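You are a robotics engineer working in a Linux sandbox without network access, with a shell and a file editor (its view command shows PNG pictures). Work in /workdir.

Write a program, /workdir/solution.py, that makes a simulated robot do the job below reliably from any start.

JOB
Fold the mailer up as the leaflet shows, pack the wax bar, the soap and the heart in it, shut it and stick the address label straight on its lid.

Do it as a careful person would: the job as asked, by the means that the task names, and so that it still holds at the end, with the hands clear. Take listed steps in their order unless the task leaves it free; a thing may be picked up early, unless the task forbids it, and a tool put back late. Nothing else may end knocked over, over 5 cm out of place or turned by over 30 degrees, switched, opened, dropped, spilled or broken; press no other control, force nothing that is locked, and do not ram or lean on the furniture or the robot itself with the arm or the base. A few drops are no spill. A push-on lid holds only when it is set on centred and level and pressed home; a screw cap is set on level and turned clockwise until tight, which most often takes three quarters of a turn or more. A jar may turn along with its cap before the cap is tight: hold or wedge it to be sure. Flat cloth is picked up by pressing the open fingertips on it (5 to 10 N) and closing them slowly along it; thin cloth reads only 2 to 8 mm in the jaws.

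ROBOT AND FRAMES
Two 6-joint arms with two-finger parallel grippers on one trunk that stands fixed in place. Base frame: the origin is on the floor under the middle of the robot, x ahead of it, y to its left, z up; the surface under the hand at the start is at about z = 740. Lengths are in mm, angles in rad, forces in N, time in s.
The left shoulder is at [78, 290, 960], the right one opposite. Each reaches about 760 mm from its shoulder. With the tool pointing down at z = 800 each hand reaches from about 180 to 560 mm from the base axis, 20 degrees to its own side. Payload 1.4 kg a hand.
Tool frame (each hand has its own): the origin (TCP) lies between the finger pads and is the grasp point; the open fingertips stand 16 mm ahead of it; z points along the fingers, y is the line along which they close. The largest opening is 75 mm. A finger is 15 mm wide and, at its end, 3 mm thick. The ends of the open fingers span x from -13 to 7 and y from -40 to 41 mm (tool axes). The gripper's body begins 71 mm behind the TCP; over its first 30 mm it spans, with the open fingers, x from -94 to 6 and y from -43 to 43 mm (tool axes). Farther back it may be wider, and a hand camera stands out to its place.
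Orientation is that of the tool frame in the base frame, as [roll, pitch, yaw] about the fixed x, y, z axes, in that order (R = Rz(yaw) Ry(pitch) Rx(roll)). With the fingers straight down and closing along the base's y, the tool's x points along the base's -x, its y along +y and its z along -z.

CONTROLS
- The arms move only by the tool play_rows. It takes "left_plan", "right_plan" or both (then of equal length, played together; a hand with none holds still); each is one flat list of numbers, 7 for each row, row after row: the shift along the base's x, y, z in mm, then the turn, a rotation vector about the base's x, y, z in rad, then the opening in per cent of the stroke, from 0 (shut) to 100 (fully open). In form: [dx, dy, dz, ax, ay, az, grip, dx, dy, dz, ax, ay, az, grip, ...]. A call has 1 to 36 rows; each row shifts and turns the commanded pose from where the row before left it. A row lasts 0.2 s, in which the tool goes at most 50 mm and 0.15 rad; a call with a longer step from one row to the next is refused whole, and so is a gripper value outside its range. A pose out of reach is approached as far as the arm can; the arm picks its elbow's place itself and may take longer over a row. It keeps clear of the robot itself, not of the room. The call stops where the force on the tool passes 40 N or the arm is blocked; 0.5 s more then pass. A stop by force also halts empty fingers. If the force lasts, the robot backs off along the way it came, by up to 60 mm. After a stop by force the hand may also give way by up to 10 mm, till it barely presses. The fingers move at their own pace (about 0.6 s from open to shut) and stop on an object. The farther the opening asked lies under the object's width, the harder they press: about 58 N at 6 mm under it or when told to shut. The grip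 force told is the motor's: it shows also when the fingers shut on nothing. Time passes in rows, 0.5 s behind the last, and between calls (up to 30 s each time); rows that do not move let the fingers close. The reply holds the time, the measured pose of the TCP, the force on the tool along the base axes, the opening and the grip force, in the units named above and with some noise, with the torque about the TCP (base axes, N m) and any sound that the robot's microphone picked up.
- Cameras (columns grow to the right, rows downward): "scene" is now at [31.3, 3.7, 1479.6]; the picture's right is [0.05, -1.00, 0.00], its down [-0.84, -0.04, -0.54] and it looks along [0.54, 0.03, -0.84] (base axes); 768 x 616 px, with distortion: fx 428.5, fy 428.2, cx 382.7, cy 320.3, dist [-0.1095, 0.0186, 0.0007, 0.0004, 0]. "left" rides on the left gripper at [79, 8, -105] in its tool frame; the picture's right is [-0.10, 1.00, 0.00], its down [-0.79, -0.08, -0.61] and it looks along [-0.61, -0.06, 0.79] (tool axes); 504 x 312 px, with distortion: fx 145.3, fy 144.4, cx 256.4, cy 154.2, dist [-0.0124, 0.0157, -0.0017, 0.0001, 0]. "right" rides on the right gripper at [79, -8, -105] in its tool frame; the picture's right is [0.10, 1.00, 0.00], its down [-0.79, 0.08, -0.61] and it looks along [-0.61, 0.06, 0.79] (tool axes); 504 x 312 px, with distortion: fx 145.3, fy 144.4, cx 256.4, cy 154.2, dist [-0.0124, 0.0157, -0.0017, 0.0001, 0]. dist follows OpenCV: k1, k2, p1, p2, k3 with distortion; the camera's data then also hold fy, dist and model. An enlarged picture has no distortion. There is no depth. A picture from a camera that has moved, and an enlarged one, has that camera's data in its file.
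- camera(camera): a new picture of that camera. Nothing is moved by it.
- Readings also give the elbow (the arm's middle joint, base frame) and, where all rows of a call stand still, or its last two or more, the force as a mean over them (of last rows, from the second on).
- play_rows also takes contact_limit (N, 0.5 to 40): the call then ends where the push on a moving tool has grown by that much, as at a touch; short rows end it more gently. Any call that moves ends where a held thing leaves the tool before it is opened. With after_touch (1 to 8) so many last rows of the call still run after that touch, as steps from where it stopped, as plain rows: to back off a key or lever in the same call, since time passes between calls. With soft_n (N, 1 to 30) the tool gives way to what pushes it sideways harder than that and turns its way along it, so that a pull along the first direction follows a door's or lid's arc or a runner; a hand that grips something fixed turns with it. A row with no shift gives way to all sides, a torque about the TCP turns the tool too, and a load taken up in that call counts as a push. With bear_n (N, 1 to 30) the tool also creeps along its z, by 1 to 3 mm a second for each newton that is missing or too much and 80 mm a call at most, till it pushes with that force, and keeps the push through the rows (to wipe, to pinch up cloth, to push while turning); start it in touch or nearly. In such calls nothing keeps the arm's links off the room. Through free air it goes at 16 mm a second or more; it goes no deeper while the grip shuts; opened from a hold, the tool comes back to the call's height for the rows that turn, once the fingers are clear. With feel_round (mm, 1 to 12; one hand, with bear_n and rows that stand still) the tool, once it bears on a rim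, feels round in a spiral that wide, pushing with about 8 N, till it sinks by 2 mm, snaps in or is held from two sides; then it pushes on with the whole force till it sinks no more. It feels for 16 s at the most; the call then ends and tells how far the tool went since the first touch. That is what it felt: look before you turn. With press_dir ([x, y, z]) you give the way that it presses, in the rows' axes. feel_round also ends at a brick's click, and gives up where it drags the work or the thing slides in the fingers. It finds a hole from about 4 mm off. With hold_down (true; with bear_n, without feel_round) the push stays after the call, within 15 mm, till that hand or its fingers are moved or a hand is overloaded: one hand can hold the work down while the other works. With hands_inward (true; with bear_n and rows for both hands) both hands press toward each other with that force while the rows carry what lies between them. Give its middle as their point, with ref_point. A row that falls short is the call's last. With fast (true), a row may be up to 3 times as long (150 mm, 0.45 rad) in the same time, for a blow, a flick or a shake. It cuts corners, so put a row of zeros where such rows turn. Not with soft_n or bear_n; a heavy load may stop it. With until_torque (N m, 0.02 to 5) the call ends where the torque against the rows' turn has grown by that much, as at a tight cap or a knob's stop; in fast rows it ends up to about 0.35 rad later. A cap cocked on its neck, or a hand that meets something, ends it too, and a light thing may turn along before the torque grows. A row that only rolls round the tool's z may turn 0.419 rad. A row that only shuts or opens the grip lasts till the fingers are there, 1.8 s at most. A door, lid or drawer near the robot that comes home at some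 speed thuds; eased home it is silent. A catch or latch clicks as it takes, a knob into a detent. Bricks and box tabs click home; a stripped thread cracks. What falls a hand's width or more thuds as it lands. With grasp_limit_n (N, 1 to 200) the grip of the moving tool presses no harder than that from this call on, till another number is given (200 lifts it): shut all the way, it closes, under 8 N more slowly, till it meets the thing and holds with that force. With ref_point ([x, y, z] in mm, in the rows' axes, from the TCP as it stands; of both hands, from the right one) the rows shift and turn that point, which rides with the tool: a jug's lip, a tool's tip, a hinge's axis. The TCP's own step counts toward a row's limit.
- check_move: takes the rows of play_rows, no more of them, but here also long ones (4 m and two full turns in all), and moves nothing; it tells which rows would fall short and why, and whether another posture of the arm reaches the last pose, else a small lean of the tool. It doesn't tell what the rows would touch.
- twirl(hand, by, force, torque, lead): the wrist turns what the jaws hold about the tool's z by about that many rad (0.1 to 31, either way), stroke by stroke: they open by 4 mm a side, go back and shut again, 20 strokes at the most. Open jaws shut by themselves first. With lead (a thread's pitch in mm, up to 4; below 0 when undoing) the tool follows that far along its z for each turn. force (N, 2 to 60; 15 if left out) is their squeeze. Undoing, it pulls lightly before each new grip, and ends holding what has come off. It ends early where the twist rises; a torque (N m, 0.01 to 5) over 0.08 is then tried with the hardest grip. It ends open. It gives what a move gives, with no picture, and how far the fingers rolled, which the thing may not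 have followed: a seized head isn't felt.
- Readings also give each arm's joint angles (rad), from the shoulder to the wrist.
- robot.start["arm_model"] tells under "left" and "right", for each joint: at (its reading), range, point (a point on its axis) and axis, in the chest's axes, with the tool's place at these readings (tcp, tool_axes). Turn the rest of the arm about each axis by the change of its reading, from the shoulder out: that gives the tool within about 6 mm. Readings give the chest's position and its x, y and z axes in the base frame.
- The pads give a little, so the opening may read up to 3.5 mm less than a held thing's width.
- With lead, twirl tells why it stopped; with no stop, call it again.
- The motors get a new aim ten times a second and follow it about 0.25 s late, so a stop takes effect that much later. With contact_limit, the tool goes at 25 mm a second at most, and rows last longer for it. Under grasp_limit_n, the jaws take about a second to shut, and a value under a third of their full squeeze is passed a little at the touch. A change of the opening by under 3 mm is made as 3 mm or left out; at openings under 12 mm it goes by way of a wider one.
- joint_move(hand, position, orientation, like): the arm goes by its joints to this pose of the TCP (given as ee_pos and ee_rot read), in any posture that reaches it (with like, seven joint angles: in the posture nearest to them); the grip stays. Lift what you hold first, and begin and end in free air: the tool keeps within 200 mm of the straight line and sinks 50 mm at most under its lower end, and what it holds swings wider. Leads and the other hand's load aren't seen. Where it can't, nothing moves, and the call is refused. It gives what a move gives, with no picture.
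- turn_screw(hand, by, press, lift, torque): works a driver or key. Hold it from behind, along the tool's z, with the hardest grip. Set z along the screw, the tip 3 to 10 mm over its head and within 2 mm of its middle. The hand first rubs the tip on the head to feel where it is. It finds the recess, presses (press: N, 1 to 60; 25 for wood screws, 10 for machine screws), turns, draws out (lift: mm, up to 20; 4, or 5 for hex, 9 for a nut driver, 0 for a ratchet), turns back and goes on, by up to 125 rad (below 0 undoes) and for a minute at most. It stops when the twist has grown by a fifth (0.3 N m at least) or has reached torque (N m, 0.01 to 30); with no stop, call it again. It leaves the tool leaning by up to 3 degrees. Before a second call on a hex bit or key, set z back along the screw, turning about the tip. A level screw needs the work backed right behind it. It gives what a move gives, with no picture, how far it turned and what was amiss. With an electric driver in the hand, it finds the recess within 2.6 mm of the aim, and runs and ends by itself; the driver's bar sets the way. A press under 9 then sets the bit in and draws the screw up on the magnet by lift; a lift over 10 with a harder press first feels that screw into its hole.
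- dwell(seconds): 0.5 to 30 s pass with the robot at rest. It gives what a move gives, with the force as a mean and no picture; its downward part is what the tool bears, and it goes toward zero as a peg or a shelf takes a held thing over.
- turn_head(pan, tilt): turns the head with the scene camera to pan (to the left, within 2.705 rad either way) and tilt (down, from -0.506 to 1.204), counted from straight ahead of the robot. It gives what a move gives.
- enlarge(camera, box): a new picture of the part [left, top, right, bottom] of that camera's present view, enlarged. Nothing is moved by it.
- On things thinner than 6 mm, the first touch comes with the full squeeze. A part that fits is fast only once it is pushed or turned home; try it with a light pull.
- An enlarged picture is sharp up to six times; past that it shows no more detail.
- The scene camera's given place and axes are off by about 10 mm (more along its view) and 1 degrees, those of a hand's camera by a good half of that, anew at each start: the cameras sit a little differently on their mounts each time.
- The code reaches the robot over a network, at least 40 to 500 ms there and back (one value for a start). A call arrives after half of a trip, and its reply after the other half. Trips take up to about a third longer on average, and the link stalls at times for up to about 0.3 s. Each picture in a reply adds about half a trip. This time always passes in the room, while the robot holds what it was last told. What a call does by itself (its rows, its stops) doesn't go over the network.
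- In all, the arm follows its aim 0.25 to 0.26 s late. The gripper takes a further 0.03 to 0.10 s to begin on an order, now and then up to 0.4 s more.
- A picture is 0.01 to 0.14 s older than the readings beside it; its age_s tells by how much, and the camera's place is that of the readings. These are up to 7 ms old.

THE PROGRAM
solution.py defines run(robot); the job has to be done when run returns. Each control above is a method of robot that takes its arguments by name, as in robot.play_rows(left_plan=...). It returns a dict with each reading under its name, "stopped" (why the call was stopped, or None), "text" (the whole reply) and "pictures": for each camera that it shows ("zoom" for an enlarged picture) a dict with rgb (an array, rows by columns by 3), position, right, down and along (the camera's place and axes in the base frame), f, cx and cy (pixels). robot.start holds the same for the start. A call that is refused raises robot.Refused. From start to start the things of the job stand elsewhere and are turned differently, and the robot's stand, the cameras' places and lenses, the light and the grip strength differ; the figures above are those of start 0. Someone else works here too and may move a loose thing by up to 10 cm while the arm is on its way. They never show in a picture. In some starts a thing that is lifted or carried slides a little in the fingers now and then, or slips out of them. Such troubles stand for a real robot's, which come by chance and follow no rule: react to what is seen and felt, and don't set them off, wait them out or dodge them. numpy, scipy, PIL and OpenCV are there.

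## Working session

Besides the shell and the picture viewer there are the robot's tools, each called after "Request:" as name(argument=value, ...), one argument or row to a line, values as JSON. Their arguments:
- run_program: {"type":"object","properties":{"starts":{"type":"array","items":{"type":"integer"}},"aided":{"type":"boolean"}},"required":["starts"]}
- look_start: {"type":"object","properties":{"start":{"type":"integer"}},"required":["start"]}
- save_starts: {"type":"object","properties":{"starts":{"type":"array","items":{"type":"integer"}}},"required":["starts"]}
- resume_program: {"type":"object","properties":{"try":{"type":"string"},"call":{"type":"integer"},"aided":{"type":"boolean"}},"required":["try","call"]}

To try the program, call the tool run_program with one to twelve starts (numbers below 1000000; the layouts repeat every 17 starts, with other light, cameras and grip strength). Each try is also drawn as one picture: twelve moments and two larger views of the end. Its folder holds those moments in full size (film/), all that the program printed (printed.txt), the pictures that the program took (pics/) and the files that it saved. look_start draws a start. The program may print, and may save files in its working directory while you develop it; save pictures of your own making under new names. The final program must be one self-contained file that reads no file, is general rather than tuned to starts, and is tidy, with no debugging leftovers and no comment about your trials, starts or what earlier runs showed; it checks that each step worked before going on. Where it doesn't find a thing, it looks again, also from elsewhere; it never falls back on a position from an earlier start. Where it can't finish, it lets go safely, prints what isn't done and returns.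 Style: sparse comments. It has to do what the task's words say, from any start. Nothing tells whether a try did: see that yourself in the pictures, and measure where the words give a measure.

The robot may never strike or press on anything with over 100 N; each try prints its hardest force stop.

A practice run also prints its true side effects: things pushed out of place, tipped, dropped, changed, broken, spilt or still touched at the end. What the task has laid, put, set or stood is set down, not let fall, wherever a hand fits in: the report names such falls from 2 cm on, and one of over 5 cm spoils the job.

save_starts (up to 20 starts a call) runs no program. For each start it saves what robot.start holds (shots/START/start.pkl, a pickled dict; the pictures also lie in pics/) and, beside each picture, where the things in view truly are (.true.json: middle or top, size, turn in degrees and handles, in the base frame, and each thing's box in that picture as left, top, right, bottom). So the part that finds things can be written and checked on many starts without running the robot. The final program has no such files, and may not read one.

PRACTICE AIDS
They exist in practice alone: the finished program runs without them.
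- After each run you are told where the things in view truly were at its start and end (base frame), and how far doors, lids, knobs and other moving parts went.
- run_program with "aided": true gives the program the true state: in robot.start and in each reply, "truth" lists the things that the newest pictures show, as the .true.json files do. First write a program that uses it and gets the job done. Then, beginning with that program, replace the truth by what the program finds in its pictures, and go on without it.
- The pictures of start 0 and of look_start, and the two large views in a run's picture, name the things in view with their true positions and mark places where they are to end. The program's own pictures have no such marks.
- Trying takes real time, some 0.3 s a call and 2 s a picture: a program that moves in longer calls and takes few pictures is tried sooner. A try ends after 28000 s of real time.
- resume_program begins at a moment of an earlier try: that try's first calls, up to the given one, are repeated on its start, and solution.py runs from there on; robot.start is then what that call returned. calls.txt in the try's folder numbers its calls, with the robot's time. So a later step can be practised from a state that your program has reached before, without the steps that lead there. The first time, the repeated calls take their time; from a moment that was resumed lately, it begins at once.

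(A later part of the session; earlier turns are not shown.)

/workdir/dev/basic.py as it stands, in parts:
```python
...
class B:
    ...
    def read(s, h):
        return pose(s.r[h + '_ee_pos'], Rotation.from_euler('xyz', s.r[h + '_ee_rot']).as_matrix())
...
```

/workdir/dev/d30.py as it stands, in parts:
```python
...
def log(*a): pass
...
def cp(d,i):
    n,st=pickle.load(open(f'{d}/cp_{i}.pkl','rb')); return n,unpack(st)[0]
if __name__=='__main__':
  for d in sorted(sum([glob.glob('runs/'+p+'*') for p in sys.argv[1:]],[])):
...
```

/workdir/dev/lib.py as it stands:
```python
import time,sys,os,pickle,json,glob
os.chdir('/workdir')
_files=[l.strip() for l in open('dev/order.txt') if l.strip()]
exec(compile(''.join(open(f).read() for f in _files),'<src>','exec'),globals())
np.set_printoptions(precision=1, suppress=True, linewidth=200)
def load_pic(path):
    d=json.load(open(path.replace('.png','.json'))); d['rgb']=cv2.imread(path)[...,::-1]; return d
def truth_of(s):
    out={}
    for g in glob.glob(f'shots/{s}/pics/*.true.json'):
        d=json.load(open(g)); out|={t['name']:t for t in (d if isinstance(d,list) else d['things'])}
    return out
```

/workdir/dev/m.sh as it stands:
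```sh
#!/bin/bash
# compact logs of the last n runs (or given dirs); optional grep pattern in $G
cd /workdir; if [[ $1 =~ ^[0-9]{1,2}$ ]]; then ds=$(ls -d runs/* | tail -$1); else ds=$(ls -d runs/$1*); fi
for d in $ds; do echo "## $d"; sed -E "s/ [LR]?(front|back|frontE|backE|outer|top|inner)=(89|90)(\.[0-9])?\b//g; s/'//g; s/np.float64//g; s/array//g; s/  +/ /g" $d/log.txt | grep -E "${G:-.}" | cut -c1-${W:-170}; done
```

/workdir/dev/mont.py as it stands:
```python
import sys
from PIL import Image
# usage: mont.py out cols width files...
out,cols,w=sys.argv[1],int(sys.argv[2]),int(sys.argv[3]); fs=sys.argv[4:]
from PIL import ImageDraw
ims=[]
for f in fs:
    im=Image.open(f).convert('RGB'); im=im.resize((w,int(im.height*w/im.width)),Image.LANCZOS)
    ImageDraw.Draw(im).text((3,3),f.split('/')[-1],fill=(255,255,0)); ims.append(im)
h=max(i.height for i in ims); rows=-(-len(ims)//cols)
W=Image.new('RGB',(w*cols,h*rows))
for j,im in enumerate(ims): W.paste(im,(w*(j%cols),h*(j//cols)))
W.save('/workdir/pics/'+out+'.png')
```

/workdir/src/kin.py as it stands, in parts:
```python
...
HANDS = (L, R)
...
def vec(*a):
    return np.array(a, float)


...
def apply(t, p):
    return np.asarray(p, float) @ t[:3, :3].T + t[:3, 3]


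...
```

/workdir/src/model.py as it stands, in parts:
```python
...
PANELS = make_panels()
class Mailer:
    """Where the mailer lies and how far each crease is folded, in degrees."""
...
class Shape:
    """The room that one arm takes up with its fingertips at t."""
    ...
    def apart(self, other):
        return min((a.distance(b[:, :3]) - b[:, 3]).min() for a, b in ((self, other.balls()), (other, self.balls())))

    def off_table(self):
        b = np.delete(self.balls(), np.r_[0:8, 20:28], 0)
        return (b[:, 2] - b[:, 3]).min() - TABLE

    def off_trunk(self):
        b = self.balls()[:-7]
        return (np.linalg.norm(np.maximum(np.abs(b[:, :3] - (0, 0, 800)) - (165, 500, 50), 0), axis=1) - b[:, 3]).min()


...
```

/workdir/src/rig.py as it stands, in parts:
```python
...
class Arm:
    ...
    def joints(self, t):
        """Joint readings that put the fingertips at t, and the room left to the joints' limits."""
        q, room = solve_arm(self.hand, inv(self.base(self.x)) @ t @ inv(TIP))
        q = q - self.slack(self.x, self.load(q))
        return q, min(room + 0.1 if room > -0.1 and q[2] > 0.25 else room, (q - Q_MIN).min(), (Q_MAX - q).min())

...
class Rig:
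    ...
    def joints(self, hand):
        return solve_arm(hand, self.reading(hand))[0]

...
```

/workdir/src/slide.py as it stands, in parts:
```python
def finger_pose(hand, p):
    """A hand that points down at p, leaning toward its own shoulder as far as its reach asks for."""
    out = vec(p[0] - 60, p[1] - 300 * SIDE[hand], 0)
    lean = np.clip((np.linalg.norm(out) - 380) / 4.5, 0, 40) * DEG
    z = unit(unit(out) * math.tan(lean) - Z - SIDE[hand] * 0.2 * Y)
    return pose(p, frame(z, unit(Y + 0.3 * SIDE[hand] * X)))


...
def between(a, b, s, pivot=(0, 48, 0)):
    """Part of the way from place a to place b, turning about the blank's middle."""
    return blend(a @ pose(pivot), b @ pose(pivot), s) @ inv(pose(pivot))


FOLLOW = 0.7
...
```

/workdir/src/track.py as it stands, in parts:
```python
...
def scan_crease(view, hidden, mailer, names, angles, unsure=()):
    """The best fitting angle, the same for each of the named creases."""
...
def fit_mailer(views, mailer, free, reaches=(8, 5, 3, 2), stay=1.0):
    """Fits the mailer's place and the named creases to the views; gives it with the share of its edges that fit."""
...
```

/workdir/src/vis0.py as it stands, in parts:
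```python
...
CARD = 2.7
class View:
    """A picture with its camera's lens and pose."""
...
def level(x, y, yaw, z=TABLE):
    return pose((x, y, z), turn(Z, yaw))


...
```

```bash
cd /workdir && G='^look|====|RETRY|STOP|over|rest|ear' W=330 dev/m.sh 085_start80 | sed -n 1,48p; cat src/track.py
```

```text
## runs/085_start80
==== 0 moving the goods aside
good heart 1.27 (([595.4, 299. ]), -78)
good heart 1.27 (([595.4, 299. ]), -78)
park heart (51, 35, 0) [635. 410. 740.] 0
good heart 1.58 (([598.4, 300.5]), -81)
good heart 1.31 (([622.4, 407. ]), -75)
==== 1 raising the back wall
look 0.88 [422.7 -9.4 0.1] back=12.8 lid=12.2 tuck=3.7 tuck flap=3 lid=11 back=13 @=(424, 2, 742, 1, 0)
100 over L[-27. 3.1 30.7] e[ 3. -15.9 8.4] f[ 0.4 -3.7 -12.5] g0.0
look 0.89 [423.0 -11.1 -0.2] back=88.6 LbackE=1.4 RbackE=9.1 tuck flap=0 LbackE=-28 @=(425, 0, 741, 1, 0)
==== 2 raising the front wall
look 0.84 [422.9 -11.2 -0.3] back=88.6 LbackE=1.4 RbackE=9.1 lid=0 back=88 RbackE=-28
look 0.82 [433.6 52.5 -23.6] front=8.5 back=85.7 LbackE=1.4 RbackE=9.1 front=10 back=86 LbackE=-24 @=(434, 64, 741, -22, 0)
132 over L[-37. 7.8 3.8] e[-2.5 1.4 1.8] f[ 0.4 -0.2 -23.9] g15.0 R[-34.4 -33.4 25.6] e[ 0.6 -5.6 -5.6] f[-0.3 7.8 -5.1] g0.0
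look 0.86 [434.8 54.4 -23.1] front=76.9 back=85.8 LbackE=1.4 RbackE=9.1 @=(435, 65, 741, -22, 0)
==== 3 folding the right ears
look 0.87 [434.8 54.6 -23.3] front=76.9 back=85.8 LbackE=1.4 RbackE=9.1 front=78
look 0.87 [403.2 49.8 -88.5] front=87.0 back=85.3 LbackE=1.4 RbackE=9.1 front=87 @=(404, 61, 742, -87, 0)
159 front ear L[-55.6 -59. 35. ] e[-0.8 3.7 -3.3] f[-1.7 -1. -4.6] g2.7 R[ 56.9 -43.8 35.1] e[ 0.6 -0.7 -0.1] f[-0.2 -0.9 -0.1] g0.0
160 rest L[-55.5 -59.1 35. ] e[-0.7 3.6 -3.3] f[-1.7 -1. -4.6] g2.7 R[119.2 -21.8 98.1] e[ 1.8 -1.1 -0.8] f[-0.8 0.6 -0.6] g0.0
174 back ear L[-55.6 -59.1 35. ] e[-0.8 3.6 -3.3] f[-1.7 -1. -4.6] g2.7 R[54.4 46.3 31. ] e[1. 3.7 2.2] f[-0.4 0.6 -0.9] g0.0
175 rest L[-55.6 -59.1 34.9] e[-0.8 3.6 -3.4] f[-1.7 -1. -4.5] g2.7 R[120.5 12.6 92.5] e[2.2 0. 0.6] f[-1.4 0.3 -0.9] g0.0
look 0.93 [406.3 50.0 -88.1] front=77.6 back=84.5 LbackE=1.4 RfrontE=95.6 RbackE=-24.6 @=(407, 61, 741, -87, 0)
RETRY an ear doesnt stay in
look 0.93 [406.2 50.0 -88.1] front=77.6 back=84.5 LbackE=1.4 RfrontE=95.6 RbackE=-24.6 
look 0.92 [406.4 50.0 -88.1] front=77.6 back=84.5 LbackE=1.4 RfrontE=95.6 RbackE=-24.6 front=78 back=84 RfrontE=95
look 0.93 [404.9 46.3 -88.6] front=86.7 back=84.2 LbackE=1.4 RfrontE=95.6 RbackE=-24.6 front=87 @=(405, 57, 742, -87, 0)
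203 back ear L[-57.2 -60.4 35. ] e[ 1. 4.1 -3.3] f[-2. -1.1 -3.8] g2.7 R[54.1 44.4 29.9] e[0.6 1.3 0.8] f[-0.5 1. -0.6] g0.0
204 rest L[-57.2 -60.4 35. ] e[ 1. 4.1 -3.3] f[-2. -1.1 -3.8] g2.7 R[121.7 12.7 91.7] e[ 3.4 -0.5 -1.1] f[-1. 0.1 -0.9] g0.0
look 0.93 [404.3 45.8 -88.8] front=77.6 back=77.2 LbackE=1.4 RfrontE=95.4 RbackE=93.2 @=(405, 57, 741, -87, 0)
==== 4 folding the left ears
look 0.9 [404.4 45.7 -88.7] front=77.6 back=77.2 LbackE=1.4 RfrontE=95.4 RbackE=93.2 front=78 RbackE=93 back=77
look 0.88 [384.4 -0.0 -89.7] front=86.4 back=77.5 LbackE=1.4 RfrontE=95.4 RbackE=93.2 front=87 @=(386, 11, 741, -88, 0)
230 front ear L[-56.3 -43.9 32.5] e[-0. -0.4 -2.9] f[-0.1 -0.9 1.4] g0.0 R[ 60.8 -61.4 36.3] e[ 3.2 -0.7 -2. ] f[ 0.2 -0.3 -7.9] g3.1
231 rest L[-117.1 -20.1 95.5] e[ 0.3 0.9 -3.9] f[-2.2 -1.1 2.8] g0.0 R[ 60.8 -61.6 36.3] e[ 3.2 -1. -2. ] f[ 0.1 -0.2 -8. ] g3.1
245 back ear L[-53.6 49.1 28.2] e[-0.1 2.6 -2.6] f[-1.6 -1.8 2.8] g0.0 R[ 61.1 -61.7 36.5] e[ 3.5 -1.1 -1.8] f[-0.2 -0.2 -8.3] g2.7
246 rest L[-118.8 19.4 96.4] e[-0.4 2.4 -1.1] f[-0.6 -0.4 0.7] g0.0 R[ 61.1 -61.7 36.5] e[ 3.5 -1.1 -1.8] f[-0.2 -0.2 -8.3] g2.7
look 0.92 [385.6 -2.7 -90.4] front=77.6 back=79.8 LfrontE=99.2 LbackE=100.0 RfrontE=95.4 RbackE=93.2 LfrontE=98 RfrontE=92 @=(387, 8, 741, -89, 0)
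==== 5 rolling the left wall
look 0.92 [385.6 -2.7 -90.3] front=77.6 back=79.8 LfrontE=99.2 LbackE=100.0 RfrontE=95.4 RbackE=93.2 front=78 back=80
look 0.94 [399.2 2.0 -90.0] front=86.9 back=79.9 LfrontE=99.2 LbackE=100.0 RfrontE=95.4 RbackE=93.2 front=87 @=(401, 13, 741, -89, 0)
279 rest L[-176.4 -32. 133.9] e[ 0. 3. -2.2] f[-0.7 -0.4 0.9] g21.1
look 0.89 [397.6 -1.6 -89.9] front=86.9 back=80.8 LfrontE=99.2 LbackE=100.0 Louter=48.6 Ltop=49.0 Linner=4.0 RfrontE=95.4 RbackE=93.2 Louter=47 @=(399, 10, 741, -89, 0)
292 over L[-79.6 -34.7 41.7] e[0.2 0.3 4.8] f[ 2.8 0.5 -5.8] g41.1
 TEXT 297 heard: click, click
look 0.62 [398.4 -2.5 -89.9] front=86.9 back=76.7 Louter=81.6 RfrontE=95.4 RbackE=93.2 back=75 Linner=98 Ltop=82 @=(400, 8, 743, -88, 1)
look 0.65 [399.6 -3.4 -90.4] front=87.8 back=76.7 Louter=81.6 RfrontE=95.4 RbackE=93.2 


SIDES = max(len(p.corners) for p in PANELS.values())
NORMALS = vec(*[np.resize(p.normals, (SIDES, 2)) for p in PANELS.values()])
OFFSETS = vec(*[np.resize(p.offsets, SIDES) for p in PANELS.values()])


def family(name):
    return [name] + [n for child, p in PANELS.items() if p.parent == name for n in family(child)]


def face_seen(poses, eye, rays):
    """For each ray, the number of the panel whose coloured face it meets first; -1 for a cut edge or none."""
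    back = vec(*[inv(poses[n]) for n in PANELS])
    o, d = back[:, :3, :3] @ eye + back[:, :3, 3], rays @ back[:, :3, :3].transpose(0, 2, 1)
    depths = []
    for z in (CARD * (o[:, 2] > CARD / 2), CARD * (o[:, 2] <= CARD / 2)):
        s = (z - o[:, 2])[:, None] / (d[..., 2] + 1e-12)
        p = o[:, None, :2] + s[..., None] * d[..., :2]
        inside = ((p @ NORMALS.transpose(0, 2, 1)) < OFFSETS[:, None] + 0.01).all(-1) & (s > 0)
        depths.append(np.where(inside, s, np.inf))
    depths = np.concatenate(depths + [np.full((1, len(rays)), 1e9)])
    first = depths.argmin(0)
    return np.where(first < len(PANELS), first, -1)


class Edges:
    """The places in a view where the mailer's colour should end at the given panels' rims, as the model has it."""

    def __init__(self, view, mailer, names, hidden):
        poses, eye, order = mailer.poses(), view.pose[:3, 3], list(PANELS)
        local, owner, uv, normal, faces = [], [], [], [], []
        for n in names:
            p, t = PANELS[n], poses[n]
            for z in (0, CARD):
                rim = np.column_stack([p.rim, np.full(len(p.rim), z)])
                a, b = view.project(apply(t, [rim, rim + p.rim_along]))
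                local.append(rim)
                uv.append(a)
                normal.append((b - a)[:, ::-1] * (1, -1))
                owner += [order.index(n)] * len(rim)
            faces.append(apply(t, np.column_stack([p.face, np.full(len(p.face), CARD / 2)])))
        local, owner, uv, normal = np.concatenate(local), np.array(owner), np.concatenate(uv), np.concatenate(normal)
        normal /= np.linalg.norm(normal, axis=1, keepdims=True) + 1e-9
        faces = view.project(np.concatenate(faces))
        probes = np.concatenate([uv + k * normal for k in (-2, -0.4, 0.4, 2)] + [faces])
        teal = face_seen(poses, eye, view.rays(probes)) >= 0
        free = view.inside(probes, 4) & (view.sample(hidden, probes) < 0.5)
        n = 4 * len(uv)
        a, b, c, d = teal[:n].reshape(4, -1)
        ok = (a == b) & (b != c) & (c == d) & free[:n].reshape(4, -1).all(0)
        normal[c] *= -1
        self.view, self.local, self.owner, self.uv, self.normal = view, local[ok], owner[ok], uv[ok], normal[ok]
        self.faces = faces[teal[n:] & free[n:]]

    def tealness(self, uv):
        return np.clip((self.view.sample(self.view.hue, uv) - 0.03) / 0.09, 0, 1) if len(uv) else np.zeros(0)

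    def evidence(self):
        return np.max([self.tealness(self.uv + (k - 2) * self.normal) * (1 - self.tealness(self.uv + (k + 2) * self.normal))
                       for k in (-2, 0, 2)], 0)

    def score(self):
        return (self.evidence() - 0.35).sum() - (1 - self.tealness(self.faces)).sum()

    def snap(self, reach):
        """Moves each place to the nearest end of the colour; tells which were found."""
        if not len(self.uv):
            return np.zeros(0, bool)
        s = np.arange(-reach - 3, reach + 3.01, 0.5)
        line = self.uv[:, None] + s[None, :, None] * self.normal[:, None]
        tint, teal = ndimage.gaussian_filter1d(self.view.sample(self.view.tint, line), 1.2, axis=1), self.tealness(line)
        drop = (tint[:, 5:-7] - tint[:, 7:-5]) * teal[:, 2:-10] * (1 - teal[:, 10:-2])
        k = (drop * (1 - 0.5 * np.abs(s[6:-6]) / reach)).argmax(1)
        i = np.arange(len(k))
        self.uv = self.uv + s[k + 6, None] * self.normal
        return (teal[i, k + 2] > 0.6) & (teal[i, k + 10] < 0.5) & (drop[i, k] > 2)

    def points(self, poses):
        t = vec(*[poses[n] for n in PANELS])[self.owner]
        return (t[:, :3, :3] @ self.local[..., None])[..., 0] + t[:, :3, 3]

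    def miss(self, poses):
        return ((self.view.project(self.points(poses)) - self.uv) * self.normal).sum(1)


def arm_mask(view, shapes):
    mask = np.zeros((view.h, view.w), np.uint8)
    for shape in shapes:
        for part, radius in shape.parts():
            depth = apply(inv(view.pose), part)[:, 2].min()
            if depth > 20 + 2 * radius:
                outline = cv2.convexHull(np.int32(np.clip(view.project(part), -20000, 20000)))
                cv2.fillConvexPoly(mask, outline, 1)
                cv2.polylines(mask, [outline], True, 1, int(min(2 * (radius + 3) * view.f[0] / depth, 900)) + 1)
    return mask.astype(np.float32)


def scan_crease(view, hidden, mailer, names, angles, unsure=()):
    """The best fitting angle, the same for each of the named creases."""
    parts = [n for n in family(names[0]) if not any(n in family(u) for u in unsure if u in family(names[0]))]

    def score(a):
        return Edges(view, mailer.bent(dict.fromkeys(names, a)), parts, hidden).score()

    lever = np.linalg.norm(apply(inv(mailer.crease(names[0])), mailer.dots(parts))[:, ::2], axis=1).max()
    return mailer.bent(dict.fromkeys(names, float(max(np.arange(angles[0], angles[1] + 1, min(2, 180 / lever)), key=score))))


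def search_mailer(view, hidden, mailer, reach=112):
    """Where the mailer's outline fits best, far round its last place."""
    teal = cv2.blur(np.clip((view.hue - 0.03) / 0.09, 0, 1), (5, 5))
    shifts = np.mgrid[-reach:reach + 1:7, -reach:reach + 1:7, :1].reshape(3, -1).T
    best = (-1, mailer)
    for yaw in range(-30, 31, 5):
        turned = Mailer(mailer.place @ level(0, 0, yaw, 0), mailer.angle)
        e = Edges(view, turned, PANELS, 0 * hidden)
        uv, normal = view.project(e.points(turned.poses())[::3] + shifts[:, None]), 8 * e.normal[::3]
        score = (view.sample(teal, uv - normal) - view.sample(teal, uv + normal)).sum(1)
        best = max(best, (score.max(), Mailer(shifted(turned.place, shifts[score.argmax()]), mailer.angle)), key=lambda b: b[0])
    return best[1]


def fit_mailer(views, mailer, free, reaches=(8, 5, 3, 2), stay=1.0):
    """Fits the mailer's place and the named creases to the views; gives it with the share of its edges that fit."""
    start, x = mailer, np.zeros(3 + len(free))

    def model(x):
        return Mailer(start.place @ level(*x[:3], 0), start.angle | {n: start.angle[n] + a for n, a in zip(free, x[3:])})

    for reach in reaches:
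        edges = [Edges(v, model(x), PANELS, hidden) for v, hidden in views]
        found = np.concatenate([e.snap(reach) for e in edges])

        def error(x):
            poses = model(x).poses()
            return np.concatenate([e.miss(poses) for e in edges]) * found

        r = error(x)
        jac = np.column_stack([(error(x + 0.05 * d) - r) / 0.05 for d in np.eye(len(x))])
        prior, dx = np.diag(np.concatenate([np.full(3, 0.02 * stay), np.full(len(free), 0.05)])), 0 * x
        for _ in range(8):
            w = 1 / (1 + ((r + jac @ dx) / (0.3 * reach)) ** 2)
            dx = -np.linalg.solve(jac.T @ (jac * w[:, None]) + prior, jac.T @ (r * w) + prior @ x)
        x = x + dx
    return model(x), (found & (np.abs(r + jac @ dx) < 1.5)).sum() / max(len(found), 50)
```

```bash
cd /workdir && sed -n 1,12p runs/085_start80/calls.txt | cut -c1-150; tail -3 runs/085_start80/calls.txt | cut -c1-150; grep CHECKPOINT runs/085_start80/log.txt; ls runs/085_start80/pics/*.png | xargs -n1 basename | tr '\n' ' '; grep -n "def finger_pose" -A16 src/slide.py; grep -h -E "left the tool" runs/08[245]*/log.txt | grep STOP | cut -c1-110 | sed -E 's/STOP [0-9]+//' | sort | uniq -c | sort -rn | head
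```

```text
1 4.1 s play_rows
2 5.3 s turn_head
3 5.5 s camera
4 5.8 s camera
5 6.3 s enlarge
6 10.2 s play_rows
7 10.3 s camera
8 10.9 s enlarge
9 13.3 s play_rows
10 13.5 s camera
11 18.1 s play_rows
12 18.2 s camera
566 1251.0 s play_rows
567 1251.2 s enlarge
568 1252.7 s enlarge
CHECKPOINT survey call 43 t 76.3 cpu 6
CHECKPOINT 0 call 69 t 125.9 cpu 9
CHECKPOINT 1 call 105 t 211.8 cpu 14
CHECKPOINT 2 call 137 t 283.1 cpu 19
CHECKPOINT 3 call 208 t 431.2 cpu 27
CHECKPOINT 4 call 250 t 521.3 cpu 31
CHECKPOINT 5 call 316 t 670.6 cpu 42
CHECKPOINT 6 call 382 t 822.8 cpu 52
CHECKPOINT 7 call 398 t 868.0 cpu 54
CHECKPOINT 8 call 422 t 927.8 cpu 56
CHECKPOINT 9 call 451 t 1004.3 cpu 60
CHECKPOINT 10 call 515 t 1131.5 cpu 73
CHECKPOINT 11 call 530 t 1170.0 cpu 77
CHECKPOINT 12 call 566 t 1251.0 cpu 80
CHECKPOINT 13 call 568 t 1251.0 cpu 81
000_left.png 000_right.png 000_scene.png 004_scene.png 005_scene.png 006_zoom.png 008_left.png 009_zoom.png 012_left.png 015_left.png 017_left.png 020_left.png 022_left.png 025_left.png 027_left.png 031_right.png 032_zoom.png 035_right.png 038_right.png 040_right.png 043_right.png 045_right.png 048_right.png 050_right.png 053_scene.png 054_zoom.png 055_zoom.png 058_zoom.png 072_zoom.png 075_zoom.png 087_zoom.png 088_scene.png 089_zoom.png 094_scene.png 095_zoom.png 100_scene.png 101_zoom.png 106_scene.png 107_zoom.png 119_zoom.png 130_zoom.png 133_zoom.png 146_zoom.png 167_zoom.png 170_zoom.png 176_zoom.png 214_zoom.png 215_zoom.png 217_zoom.png 224_zoom.png 246_zoom.png 248_zoom.png 254_zoom.png 291_zoom.png 293_zoom.png 299_zoom.png 326_zoom.png 345_zoom.png 349_zoom.png 351_zoom.png 361_zoom.png 364_zoom.png 369_zoom.png 395_zoom.png 417_zoom.png 420_zoom.png 422_zoom.png 431_zoom.png 433_zoom.png 439_zoom.png 448_zoom.png 451_zoom.png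 474_zoom.png 476_zoom.png 481_zoom.png 504_zoom.png 505_zoom.png 506_zoom.png 508_zoom.png 515_zoom.png 523_zoom.png 524_zoom.png 525_zoom.png 527_zoom.png 534_zoom.png 541_zoom.png 542_zoom.png 544_zoom.png 552_zoom.png 553_zoom.png 554_zoom.png 556_zoom.png 562_zoom.png 569_zoom.png 570_zoom.png 572_zoom.png 584_zoom.png 586_zoom.png 587_zoom.png 588_zoom.png 590_zoom.png 598_zoom.png 600_zoom.png 602_zoom.png 624_zoom.png 625_zoom.png 3:def finger_pose(hand, p):
4-    """A hand that points down at p, leaning toward its own shoulder as far as its reach asks for."""
5-    out = vec(p[0] - 60, p[1] - 300 * SIDE[hand], 0)
6-    lean = np.clip((np.linalg.norm(out) - 380) / 4.5, 0, 40) * DEG
7-    z = unit(unit(out) * math.tan(lean) - Z - SIDE[hand] * 0.2 * Y)
8-    return pose(p, frame(z, unit(Y + 0.3 * SIDE[hand] * X)))
9-
10-
11-def find_table_edge(view):
12-    """How far ahead the table begins, where the work is done."""
13-    xs, ys = np.meshgrid(np.arange(100, 640, 2.0), np.arange(-400, 501, 10.0))
14-    uv = view.project(np.stack([xs, ys, 0 * xs + TABLE], -1))
15-    rgb, wood = view.sample(view.rgb, uv), view.sample(view.wood, uv) > 0.5
16-    r, g, _ = np.median(rgb[wood & (xs > 340)], 0)
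17-    top = wood & (rgb[..., 1] > 0.68 * g) & (rgb[..., 1] > (g / r - 0.07) * rgb[..., 0])
18-    step = ndimage.correlate1d(top.astype(float), np.repeat([-1.0, 1.0], 10), axis=1)
19-
      6     stopped in row 1 (right hand): the held thing left the tool; the commanded pose is now the measure
      3     stopped in row 4 (left hand): the held thing left the tool; the commanded pose is now the measured
      2     stopped in row 11 (right hand): the held thing left the tool; the commanded pose is now the measur
      1     stopped in row 9 (left hand): the held thing left the tool; the commanded pose is now the measured
      1     stopped in row 4 (left hand): the held thing left the tool; the commanded pose is now the measured 
      1     stopped in row 2 (left hand): the held thing left the tool; the commanded pose is now the measured
      1     stopped in row 11 (left hand): the held thing left the tool; the commanded pose is now the measure
      1     stopped in row 1 (left hand): the held thing left the tool; the commanded pose is now the measured
```

```bash
cd /workdir && cat > dev/looks.py <<'EOF'
# replays the looks of steps 1..9 of a shadow run: yields (step, view, fitted mailer, truth so far, line)
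exec(open('/workdir/dev/d30.py').read().split("if __name__")[0])
def parse_look(l):
    m=re.match(r"look (\S+) \[(\S+) (\S+) (\S+)\] (.*)",l.replace('tuck flap','tuck').replace('lid wing','wing'))
    fit,tru={}, {}
    for k,v in re.findall(r"(\w+)=(-?[\d.]+)",m[5]):
        k=k.replace('E',' ear'); k={'L':'left ','R':'right '}.get(k[0],k[0])+k[1:]
        (fit if '.' in v else tru)[k]=float(v)
    return Mailer(level(*map(float,m.groups()[1:4])),{k:v for k,v in fit.items() if k in PANELS}),tru
def looks(d):
    pics=sorted(glob.glob(d+'/pics/*.png')); last=max(i for i,p in enumerate(pics) if p.endswith('_scene.png'))
    zooms=[p for p in pics[last+2:] if p.endswith('zoom.png')]
    b=cp(d,1)[1]; step=0; truth={}; k=0; out=[]
    for l in open(d+'/log.txt'):
        if l.startswith('===='): step=int(l.split()[1])
        if step>=10: break
        if l.startswith('look') and step>=1:
            m,t=parse_look(l); truth=truth|t
            out.append((step,zooms[k],m,truth)); k+=1
    return b,out
def view_of(b,f):
    v=View(load_pic(f)); v.pose=b.rig.scene.pose; return v
def refit(v,m,creases,hidden=None):
    hidden=np.zeros((v.h,v.w),np.float32) if hidden is None else hidden
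    groups=[c[0].split('+') for c in creases]
    m=fit_mailer([(v,hidden)],m,[],(14,8))[0]
    for i,(_,*a) in enumerate(creases): m=scan_crease(v,hidden,m,groups[i],a,sum(groups[i+1:],[]))
    return fit_mailer([(v,hidden)],m,sum(groups,[]))
EOF
cat > dev/d31.py <<'EOF'
exec(open('/workdir/dev/looks.py').read())
for d in sorted(sum([glob.glob('runs/'+p+'*') for p in sys.argv[1:]],[])):
    if not os.path.exists(d+'/cp_4.pkl'): continue
    b,ls=looks(d); out=[]
    for step,side in ((3,'right'),(4,'left')):
        mine=[l for l in ls if l[0]==step]
        for i,(s,f,m,t) in ((1,mine[1]),(2,mine[2])):
            v=view_of(b,f); e=side+' back ear'
            r=refit(v,m,[("front",70,100),("back",55,100),(e,-70,140)])[0]
            out.append(f"{side[0]}{i} old {m.angle[e]:4.0f} new {r.angle[e]:4.0f} true {t.get(e,0):4.0f}")
    print(d[5:],' | '.join(out),flush=True)
EOF
time python3 dev/d31.py 084 085
```

```text
084_start56 r1 old  -16 new  -12 true  -18 | r2 old   93 new   93 true  -18 | l1 old  -18 new  -12 true  -13 | l2 old   72 new   72 true  -13
084_start61 r1 old  -22 new  -21 true  -24 | r2 old   92 new   96 true  -24 | l1 old  -24 new  -18 true  -18 | l2 old   91 new   91 true  -18
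084_start63 r1 old  -20 new  -17 true  -20 | r2 old   90 new   90 true  -20 | l1 old  -20 new  -15 true  -15 | l2 old   93 new   93 true  -15
084_start64 r1 old  -20 new  -18 true  -21 | r2 old   92 new   92 true  -21 | l1 old  -21 new  -15 true  -16 | l2 old   93 new   93 true  -16
084_start65 r1 old  -18 new  -15 true  -19 | r2 old   93 new   93 true  -19 | l1 old  -19 new  -13 true  -14 | l2 old   92 new   92 true  -14
084_start66 r1 old  -24 new  -25 true  -27 | r2 old   91 new   91 true  -27 | l1 old  -26 new  -20 true  -20 | l2 old   92 new   92 true  -20
084_start67 r1 old  -12 new  -12 true  -16 | r2 old   92 new   92 true  -16 | l1 old  -16 new  -11 true  -11 | l2 old   94 new   94 true  -11
084_start68 r1 old  -22 new  -17 true  -20 | r2 old   92 new   91 true  -20 | l1 old  -20 new  -15 true  -15 | l2 old   93 new   93 true  -15
084_start69 r1 old  -20 new  -16 true  -20 | r2 old   92 new   92 true  -20 | l1 old  -20 new  -15 true  -15 | l2 old   92 new   92 true  -15
084_start70 r1 old  -24 new  -21 true  -25 | r2 old   93 new   93 true  -25 | l1 old  -25 new  -19 true  -19 | l2 old   93 new   93 true  -19
084_start71 r1 old  -24 new  -17 true  -23 | r2 old   92 new   92 true  -23 | l1 old  -23 new  -17 true  -17 | l2 old   93 new   93 true  -17
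085_start57 r1 old  -15 new  -12 true  -16 | r2 old   92 new   92 true  -16 | l1 old  -16 new  -10 true  -11 | l2 old   93 new   93 true  -11
085_start66 r1 old  -22 new  -19 true  -22 | r2 old   92 new   92 true  -22 | l1 old  -22 new  -16 true  -17 | l2 old   92 new   92 true  -17
085_start72 r1 old  -17 new  -15 true  -18 | r2 old   91 new   91 true  -18 | l1 old  -18 new  -13 true  -13 | l2 old   94 new   94 true  -13
085_start73 r1 old  -20 new  -15 true  -20 | r2 old   92 new   92 true  -20 | l1 old  -20 new  -14 true  -15 | l2 old   92 new   92 true  -15
085_start74 r1 old  -20 new  -16 true  -19 | r2 old   92 new   92 true  -19 | l1 old  -19 new  -14 true  -14 | l2 old   92 new   92 true  -14
085_start75 r1 old  -18 new  -14 true  -18 | r2 old   91 new   91 true  -18 | l1 old  -17 new  -12 true  -13 | l2 old   91 new   91 true  -13
085_start76 r1 old  -26 new  -23 true  -27 | r2 old   91 new   91 true  -27 | l1 old  -26 new  -20 true  -20 | l2 old   93 new   93 true  -20
085_start77 r1 old  -18 new  -14 true  -19 | r2 old   94 new   94 true  -19 | l1 old  -19 new  -14 true  -14 | l2 old   94 new   93 true  -14
085_start78 r1 old  -24 new  -20 true  -25 | r2 old   92 new   92 true  -25 | l1 old  -25 new  -18 true  -19 | l2 old   92 new   92 true  -19
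085_start79 r1 old  -15 new  -13 true  -19 | r2 old   92 new   92 true  -19 | l1 old  -18 new  -13 true  -14 | l2 old   93 new   93 true  -14
085_start80 r1 old    9 new  -25 true  -28 | r2 old  -25 new  -25 true  -28 | l1 old    1 new  -23 true  -24 | l2 old  100 new  -29 true  -24
085_start81 r1 old  -20 new  -15 true  -20 | r2 old   91 new   91 true  -20 | l1 old  -20 new  -14 true  -14 | l2 old   92 new   92 true  -14
real	1m43.783s
user	1m43.291s
sys	0m0.375s
```

```bash
cd /workdir && grep -n -B8 -A8 "STOP 99" runs/085_start73/log.txt | cut -c1-260; grep -h -E "STOP" runs/08[245]*/log.txt | grep -v "left the tool" | cut -c1-200; cat src/slide.py | sed -n 19,130p
```

```text
26-==== 1 raising the back wall
27-plan [473.0 -171.0 -132.0]  -> [446.4 -97.9 -132.0]  [-105.  -75.] [120. -75.]
28-84 stroke L[450.4  58.8 745.1] e[ 0.9 -2.9  2.4] f[-0.6  2.6 -4.5] g0.0 R[ 299.5 -108.7  742.3] e[ 0.6 -3.1 -0.4] f[-0.8  2.6 -4.3] g0.0
29-plan [441.5 -88.5 -132.3]  -> [391.9 52.3 -132.3]  [-105.  -45.] [150.  15.]
30-89 stroke L[413.5 217.1 740.9] e[ 5.5 -3.5 -1.8] f[-1.4  2.8 -2.5] g0.0 R[280.   -9.2 742.8] e[-0.8 -0.7  0.1] f[-0.9  2.3 -4.1] g0.0
31-plan [389.9 22.8 -131.8]  -> [391.4 -23.0 -47.5]  [-150.   45.] [120. -45.]
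32-94 stroke L[282.6  42.2 742.9] e[ 3.  -1.8  0.2] f[-0.8 -2.  -3.8] g0.0 R[524.  -95.6 744.9] e[-2.7  1.6  2.2] f[ 2.5  1.6 -5.4] g0.0
33-plan [404.5 -13.5 -56.4]  -> [427.4 -28.0 -0.0]  [-60. 210.] [ -30. -105.]
34:   STOP 99 stopped in row 22 (left hand): the force on the tool passed its limit at 40 N (the readings are from after the stop); the commanded pose is now the me
35-99 stroke L[337.5 174.5 740.6] e[ 0.4 -1.1 -0.3] f[0. 0. 0.] g0.0 R[ 408.4 -132.5  743.3] e[ 5.8  0.8 -1. ] f[0. 0. 0.] g0.0
36-plan [422.3 -28.7 -22.6]  -> [390.0 -10.0 0.0]  [-30. 210.] [  30. -105.]
37-104 stroke L[310.3 203.1 742.9] e[-1.1  0.8  0.2] f[-1.9 -0.5 -4.4] g0.0 R[ 423.4 -100.   743.3] e[-0.2 -1.9  0.6] f[ 0.1  2.5 -4.3] g0.0
38-plan [394.9 1.1 -4.0]  -> [390.0 -10.0 0.0]  [ 30. 210.] [ -30. -105.]
39-109 stroke L[413.1 196.5 743. ] e[1.4 0.4 0.3] f[-1.9 -1.3 -4.1] g0.0 R[ 362.2 -122.   742.4] e[ 1.2 -1.5 -0.3] f[ 0.1 -1.5 -3.9] g0.0
40-117 table L[-30.8 303.8   0.1] e[-0.8  0.9 -1.5] f[-0.2 -0.8 -0.8] g0.0
41-119 edge L[-30.2 299.2   1.5] e[-0.2  3.3 -0.2] f[ 0.  -4.  -0.6] g0.0
42-120 rolled L[-28.  280.3  20.5] e[ 2.   5.9 -5. ] f[-0.  -3.1  0.5] g0.0
   STOP 107 stopped in row 29 (left hand): the force on the tool passed its limit at 40 N (the readings are from after the stop); the commanded pose is now the me
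   STOP 99 stopped in row 22 (left hand): the force on the tool passed its limit at 40 N (the readings are from after the stop); the commanded pose is now the me

    def fit(line):
        columns = np.round((line[0] + line[1] * ys[:, 0] - 100) / 2).astype(int)
        return step[np.arange(len(ys)), columns.clip(0)].sum()

    x, slope = max(((x, k) for x in range(130, 380, 3) for k in np.arange(-0.2, 0.21, 0.02)), key=fit)
    return x + 120 * abs(slope)


def between(a, b, s, pivot=(0, 48, 0)):
    """Part of the way from place a to place b, turning about the blank's middle."""
    return blend(a @ pose(pivot), b @ pose(pivot), s) @ inv(pose(pivot))


FOLLOW = 0.7


def off_card(points):
    return np.min([p.beyond(points) for p in PANELS.values()], 0)


def choose_fingers(rig, mailer, goal, edge):
    """Two points on the flat blank by which the hands can take it to the goal, though they slip on it."""
    grid = np.mgrid[-210:211:15, -105:286:15].reshape(2, -1).T
    grid = np.column_stack([grid, np.full(len(grid), CARD)])
    shares = np.linspace(0, 1, 5)
    tracks = np.stack([apply(between(mailer.place, goal, s / FOLLOW), grid) for s in shares], 1)
    slips = np.stack([apply(inv(between(mailer.place, goal, s)), tracks[:, k]) for k, s in enumerate(shares)], 1)
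    on_card = np.max([off_card(slips + d) for d in 10 * vec(X, Y, -X, -Y)], (0, 2)) < 2
    usable = {}
    for h in HANDS:
        reach = np.linalg.norm(tracks[..., :2] - (60, 300 * SIDE[h]), axis=-1)
        ok = (tracks[..., 0] > max(edge + 25, 270)) & (reach > 250) & (reach < 560) & (tracks[..., 1] > -215)
        usable[h] = np.flatnonzero(ok.all(1) & on_card), np.maximum(reach.max(1) - 430, 0)
    (i, far_i), (j, far_j) = usable[L], usable[R]
    across = (tracks[i][:, None, :, 1] - tracks[j][:, :, 1]).min(-1)
    span = np.linalg.norm(grid[i][:, None] - grid[j], axis=-1)
    off = np.linalg.norm((grid[i][:, None] + grid[j]) / 2 - (0, 48, CARD), axis=-1)
    cost = np.abs(span - 320) + 0.5 * off + 0.7 * (far_i[i][:, None] + far_j[j]) + np.maximum(160 - across, 0)
    cost[(across < 100) | (span < 220)] = np.inf
    for k in np.argsort(cost, None)[:12]:
        a, b = np.unravel_index(k, cost.shape)
        if np.isfinite(cost[a, b]):
            shapes = [[Shape(rig.arm[h], finger_pose(h, p)) for p in tracks[n]] for h, n in ((L, i[a]), (R, j[b]))]
            if all(min(l.room, r.room) > 0.08 and l.apart(r) > 20 and min(l.off_trunk(), r.off_trunk()) > 10 for l, r in zip(*shapes)):
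                return {L: grid[i[a]], R: grid[j[b]]}
    return None


def stroke(rig, mailer, goal, points, press=4.0):
    """Presses on two points of the blank and slides it toward the goal."""
    def ways(s, up=0.0, down=0.0, drag=0.0):
        out = {}
        for h, p in points.items():
            here, ahead = (apply(between(mailer.place, goal, k / FOLLOW), p) for k in (s, s + 0.01))
            out[h] = Way(finger_pose(h, here + up * Z), 0, -down * Z + drag * unit(ahead - here + 1e-6))
        return out

    def paths(steps):
        return {h: [w[h] for w in steps] for h in HANDS}

    rig.travel(paths([ways(0, 90), ways(0, 30)]))
    rig.move(paths([ways(0, 8), ways(0), ways(0, down=press)] + [ways(s, 0, press, 0.5 * press) for s in np.linspace(0, 1, 7)]), 16)
    show(rig,'stroke')
    let_up(rig, HANDS, 90)


def let_up(rig, hands, height):
    """Takes the push off where the hands have got to, and lifts them."""
    for h in hands:
        rig.way[h] = Way(rig.at(h), rig.way[h].gap, rig.force(h))
    rig.move({h: [rig.at(h), shifted(rig.at(h), 10 * Z), shifted(rig.at(h), height * Z)] for h in hands})


def slide_flat(rig, mailer, goal, edge):
    """Slides the flat blank clear of the things round it, turns it there and brings it to the goal."""
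    middle = vec(edge + 205, 20, TABLE)
    for _ in range(16):
        turning = abs(wrap(yaw_of(goal) - yaw_of(mailer.place)))
        if turning < 4 and np.linalg.norm(goal[:3, 3] - mailer.place[:3, 3]) < 12:
            return mailer
        aim = goal
        if turning > 25:
            centred = np.linalg.norm(apply(mailer.place, (0, 48, 0)) - middle) < 35
            aim = pose(middle, (goal if centred else mailer.place)[:3, :3]) @ pose((0, -48, 0))
        for share in 0.8 ** np.arange(10):
            there = between(mailer.place, aim, share)
            points = choose_fingers(rig, mailer, there, edge)
            if points:
                break
        else:
            raise Failed("the blank lies where the hands can't slide it")
        log('plan',brief(mailer),'->',brief(Mailer(there)),points[L][:2],points[R][:2])
        stroke(rig, mailer, there, points)
        mailer = see_flat(rig)
    raise Failed("the blank doesn't follow the hands")


def shapes_now(rig):
    return [Shape(rig.arm[h], rig.at(h), rig.width(h)) for h in HANDS]


def see_flat(rig):
    place, share = find_flat_blank([rig.scene_view()], OUTLINE)
    view = rig.close_up(apply(place, (0, 50, 0)), 330)
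    return fit_mailer([(view, arm_mask(view, shapes_now(rig)))], Mailer(place), [], (20, 12, 6, 3, 2))[0]
```

```bash
cd /workdir && grep -l "STOP 107 stopped in row 29" runs/08*/log.txt; grep -h -B2 -A2 "STOP 107 stopped in row 29" runs/08*/log.txt | cut -c1-220; grep -c "force on the tool passed" runs/07[6-9]*/log.txt runs/08*/log.txt | grep -v ":0"; cat > dev/d32.py <<'EOF'
exec(open('/workdir/dev/d30.py').read().split("if __name__")[0])
b=cp('runs/085_start73',0)[1]; rig=b.rig
m=level(404.5,-13.5,-56.4); goal=level(427.4,-28,0); pts={L:vec(-60,210,CARD),R:vec(-30,-105,CARD)}
for s in np.linspace(0,1,7):
    sh={}
    for h in HANDS:
        p=apply(between(m,goal,s/FOLLOW),pts[h]); t=finger_pose(h,p); sh[h]=Shape(rig.arm[h],t)
        q,room=rig.arm[h].joints(t)
        print(h[0],p,np.round(q,2),round(room,2),round(sh[h].off_trunk()),round(sh[h].off_table()),end=' | ')
    print(round(sh[L].apart(sh[R])))
print(b.edge)
EOF
python3 dev/d32.py; python3 dev/mont.py a 3 600 runs/085_start73/film/0[2-4]*.png
```

```text
runs/082_start54/log.txt
102 stroke L[285.5  51.4 742.9] e[ 4.4 -2.5  0.2] f[-1.3 -1.5 -3.5] g0.0 R[500.  -64.5 745.6] e[-1.4  2.8  2.9] f[ 1.5  1.6 -4.9] g0.0
plan [362.2 5.9 -79.6]  -> [395.0 -28.0 -0.0]  [-30. 195.] [ 75. -90.]
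   STOP 107 stopped in row 29 (left hand): the force on the tool passed its limit at 40 N (the readings are from after the stop); the commanded pose is now the me
107 stroke L[315.8 148.  741.7] e[-0.4 -0.7 -0.1] f[0. 0. 0.] g3.5 R[509.8 -83.6 746. ] e[3.3 1.2 0.1] f[0. 0. 0.] g0.0
plan [381.7 -24.3 -23.2]  -> [390.0 -10.0 0.0]  [-30. 210.] [  30. -105.]
runs/078_start23/log.txt:1
runs/082_start54/log.txt:1
runs/085_start73/log.txt:1
l [546.2 152.7 742.7] [ 0.2  0.8  1.7  0.1  1.4 -0.1] 1.24 231 36 | r [300.4 -46.6 742.7] [0.7 0.6 1.9 0.4 1.4 0.4] 1.11 35 49 | 160
l [506.9 174.1 742.7] [ 0.2  0.8  1.7  0.3  1.4 -0.1] 1.27 205 44 | r [314.2 -76.8 742.7] [0.6 0.6 1.9 0.4 1.4 0.3] 1.11 49 49 | 184
l [464.  186.9 742.7] [ 0.2  0.8  1.7  0.5  1.4 -0.1] 1.08 180 47 | r [ 334.8 -101.9  742.7] [0.5 0.6 1.9 0.5 1.4 0.2] 1.08 69 49 | 191
l [419.6 190.3 742.7] [ 0.2  0.8  1.7  0.6  1.4 -0.1] 0.95 154 49 | r [ 361.  -120.6  742.7] [0.4 0.7 1.8 0.5 1.4 0.1] 1.02 96 49 | 198
l [375.9 184.3 742.7] [ 0.2  0.6  1.9  0.5  1.4 -0.1] 1.07 111 49 | r [ 391.1 -131.8  742.7] [0.4 0.8 1.7 0.6 1.4 0.1] 0.95 126 49 | 189
l [335.  169.3 742.7] [ 0.3  0.6  2.1  0.4  1.4 -0. ] 0.95 70 49 | r [ 423.2 -134.6  742.7] [0.3 0.8 1.6 0.6 1.4 0.1] 0.98 150 48 | 199
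l [299.  146.2 742.7] [0.4 0.5 2.2 0.3 1.4 0.1] 0.83 34 49 | r [ 455.4 -128.9  742.7] [0.3 0.8 1.6 0.4 1.4 0.1] 1.1 168 46 | 193
222.39999999999998
```

```bash
cd /workdir && sed -n '/==== 10/,$p' runs/085_start77/log.txt | sed -E "s/np.float64//g; s/array//g; s/'//g; s/  +/ /g" | cut -c1-130 | head -50; grep CHECKPOINT runs/085_start77/log.txt | tail -2; sed -n '464,486p' runs/085_start77/calls.txt; grep -h "^good" runs/08[45]*/log.txt | awk '{n=($2=="wax")?$4:$3; print $2, int(n*10)/10}' | sort | uniq -c | tr '\n' ';'
```

```text
==== 10 packing the goods
packed {wax bar: (0, 0), soap: (0, 0), heart: (0, 0)}
good wax bar 0.83 (([462.5, 455. ]), 21)
good soap 0.78 (([552.5, 378.5]), 129)
good heart 1.2 (([372.5, 461. ]), 117)
good wax bar 0.94 (([467., 452.]), 21)
look 0.76 [418.4 42.4 -60.2] front=89.1 back=89.5 lid=-0.6 tuck=48.0 LfrontE=90.0 LbackE=90.0 Lwing=87.4 Louter=88.8 Ltop=86.8 Lin
430 wax bar L[-38.6 5.5 9.1] e[-3.6 -1.8 -1. ] f[0.1 0.1 0.1] g46.4 R[ 337.5 -397.5 215.8] e[-0.9 2.1 -4.2] f[-0. -0.2 3. ] g0.0
look 0.74 [418.4 42.4 -60.2] front=89.1 back=89.5 lid=-0.6 tuck=48.0 LfrontE=90.0 LbackE=90.0 Lwing=87.4 Louter=88.8 Ltop=86.8 Lin
packed {wax bar: (501, ([-39. , 6.3])), soap: (0, 0), heart: (0, 0)}
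good soap 0.79 (([552.5, 378.5]), 129)
good heart 1.2 (([372.5, 461. ]), 117)
good soap 0.73 (([558.5, 368. ]), 126)
look 0.74 [418.4 42.4 -60.2] front=89.1 back=89.5 lid=-0.6 tuck=48.0 LfrontE=90.0 LbackE=90.0 Lwing=87.4 Louter=88.8 Ltop=86.8 Lin
446 soap L[30.6 4.9 11.3] e[-2.4 -2.3 1.3] f[ 0.7 0.7 -1.3] g52.2 R[ 337.2 -397.7 216. ] e[-1.2 1.9 -4.1] f[ 0. -0.2 3. ] g0.0
look 0.73 [418.4 42.4 -60.2] front=89.1 back=89.5 lid=-0.6 tuck=48.0 LfrontE=90.0 LbackE=90.0 Lwing=87.4 Louter=88.8 Ltop=86.8 Lin
packed {wax bar: (515, ([-38.9, 6.6])), soap: (418, ([29.5, -5.4])), heart: (0, 0)}
look 0.72 [418.4 42.4 -60.2] front=89.1 back=89.5 lid=-0.6 tuck=48.0 LfrontE=90.0 LbackE=90.0 Lwing=87.4 Louter=88.8 Ltop=86.8 Lin
455 between L[-8.5 5.8 7.8] e[-2.3 -1.5 -0.2] f[-0. 0.1 -0.1] g0.0
456 spread L[3.1 6.4 7.2] e[ 2.4 -0.9 -0.5] f[-0.1 -0.1 0.1] g47.0 R[ 336.9 -398. 216.1] e[-1.4 1.6 -4. ] f[-0. -0.1 2.9] g0.0
look 0.73 [418.7 42.1 -60.2] front=89.1 back=89.5 lid=-0.6 tuck=48.0 LfrontE=90.0 LbackE=90.0 Lwing=87.4 Louter=88.8 Ltop=86.8 Lin
packed {wax bar: (518, ([-50.1, 5.7])), soap: (394, ([54.3, -2.8])), heart: (0, 0)}
good heart 1.2 (([372.5, 461. ]), 117)
good heart 1.52 (([374., 458.]), 111)
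 STOP 469 stopped in row 9 (left hand): the held thing left the tool; the commanded pose is now the measured one
look 0.73 [418.6 42.1 -60.2] front=89.1 back=89.5 lid=-0.6 tuck=48.0 LfrontE=90.0 LbackE=90.0 Lwing=87.4 Louter=88.8 Ltop=86.8 Lin
packed {wax bar: (527, ([-50.1, 5.9])), soap: (398, ([54.6, -2.6])), heart: (0, 0)}
good heart 0.76 (([368., 341.]), 96)
good heart 1.73 (([368., 332.]), -48)
look 0.72 [418.6 42.1 -60.2] front=89.1 back=89.5 lid=-0.6 tuck=48.0 LfrontE=90.0 LbackE=90.0 Lwing=87.4 Louter=88.8 Ltop=86.8 Lin
packed {wax bar: (523, ([-50.1, 5.7])), soap: (399, ([54.8, -3. ])), heart: (0, 0)}
good heart 0.76 (([368., 341.]), 96)
good heart 1.74 (([371. , 330.5]), -42)
look 0.73 [418.6 42.1 -60.2] front=89.1 back=89.5 lid=-0.6 tuck=48.0 LfrontE=90.0 LbackE=90.0 Lwing=87.4 Louter=88.8 Ltop=86.8 Lin
packed {wax bar: (532, ([-50. , 6.1])), soap: (396, ([54.5, -2.9])), heart: (0, 0)}
good heart 0.76 (([368., 341.]), 96)
good heart 1.73 (([369.5, 332. ]), -48)
look 0.72 [418.7 42.1 -60.2] front=89.1 back=89.5 lid=-0.6 tuck=48.0 LfrontE=90.0 LbackE=90.0 Lwing=87.4 Louter=88.8 Ltop=86.8 Lin
packed {wax bar: (526, ([-50.2, 5.7])), soap: (397, ([54.6, -2.8])), heart: (0, 0)}
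good heart 0.76 (([368., 341.]), 96)
good heart 1.73 (([369.5, 332. ]), -48)
look 0.72 [418.6 42.1 -60.2] front=89.1 back=89.5 lid=-0.6 tuck=48.0 LfrontE=90.0 LbackE=90.0 Lwing=87.4 Louter=88.8 Ltop=86.8 Lin
packed {wax bar: (526, ([-50.1, 6. ])), soap: (395, ([54.5, -2.7])), heart: (0, 0)}
good heart 0.76 (([368., 341.]), 96)
good heart 1.72 (([368., 332.]), -48)
look 0.72 [418.6 42.1 -60.2] front=89.1 back=89.5 lid=-0.6 tuck=48.0 LfrontE=90.0 LbackE=90.0 Lwing=87.4 Louter=88.8 Ltop=86.8 Lin
packed {wax bar: (530, ([-50. , 5.9])), soap: (394, ([54.4, -2.7])), heart: (0, 0)}
good heart 0.76 (([368., 341.]), 96)
good heart 1.73 (([369.5, 332. ]), -48)
look 0.72 [418.6 42.1 -60.2] front=89.1 back=89.5 lid=-0.6 tuck=48.0 LfrontE=90.0 LbackE=90.0 Lwing=87.4 Louter=88.8 Ltop=86.8 Lin
CHECKPOINT 8 call 387 t 936.2 cpu 53
CHECKPOINT 9 call 416 t 1017.3 cpu 56
464 1121.6 s enlarge
465 1124.2 s play_rows
466 1125.2 s play_rows
467 1127.7 s play_rows
468 1129.3 s play_rows
469 1133.3 s play_rows
470 1136.4 s play_rows
471 1136.8 s enlarge
472 1137.7 s enlarge
473 1138.2 s enlarge
474 1142.2 s play_rows
475 1142.7 s enlarge
476 1146.6 s play_rows
477 1146.9 s enlarge
478 1147.7 s enlarge
479 1148.2 s enlarge
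480 1152.3 s play_rows
481 1152.6 s enlarge
482 1156.9 s play_rows
483 1157.2 s enlarge
484 1158.0 s enlarge
485 1158.6 s enlarge
486 1162.6 s play_rows
     44 heart 0.7;      1 heart 0.8;      2 heart 1;     16 heart 1.1;    128 heart 1.2;     39 heart 1.3;      9 heart 1.4;     19 heart 1.5;      2 heart 1.6;     44 heart 1.7;      1 soap 0.4;      3 soap 0.5;     16 soap 0.6;    139 soap 0.7;     28 soap 0.8;      3 soap 0.9;      2 wax 0.5;      5 wax 0.6;     31 wax 0.7;    108 wax 0.8;     22 wax 0.9;
```

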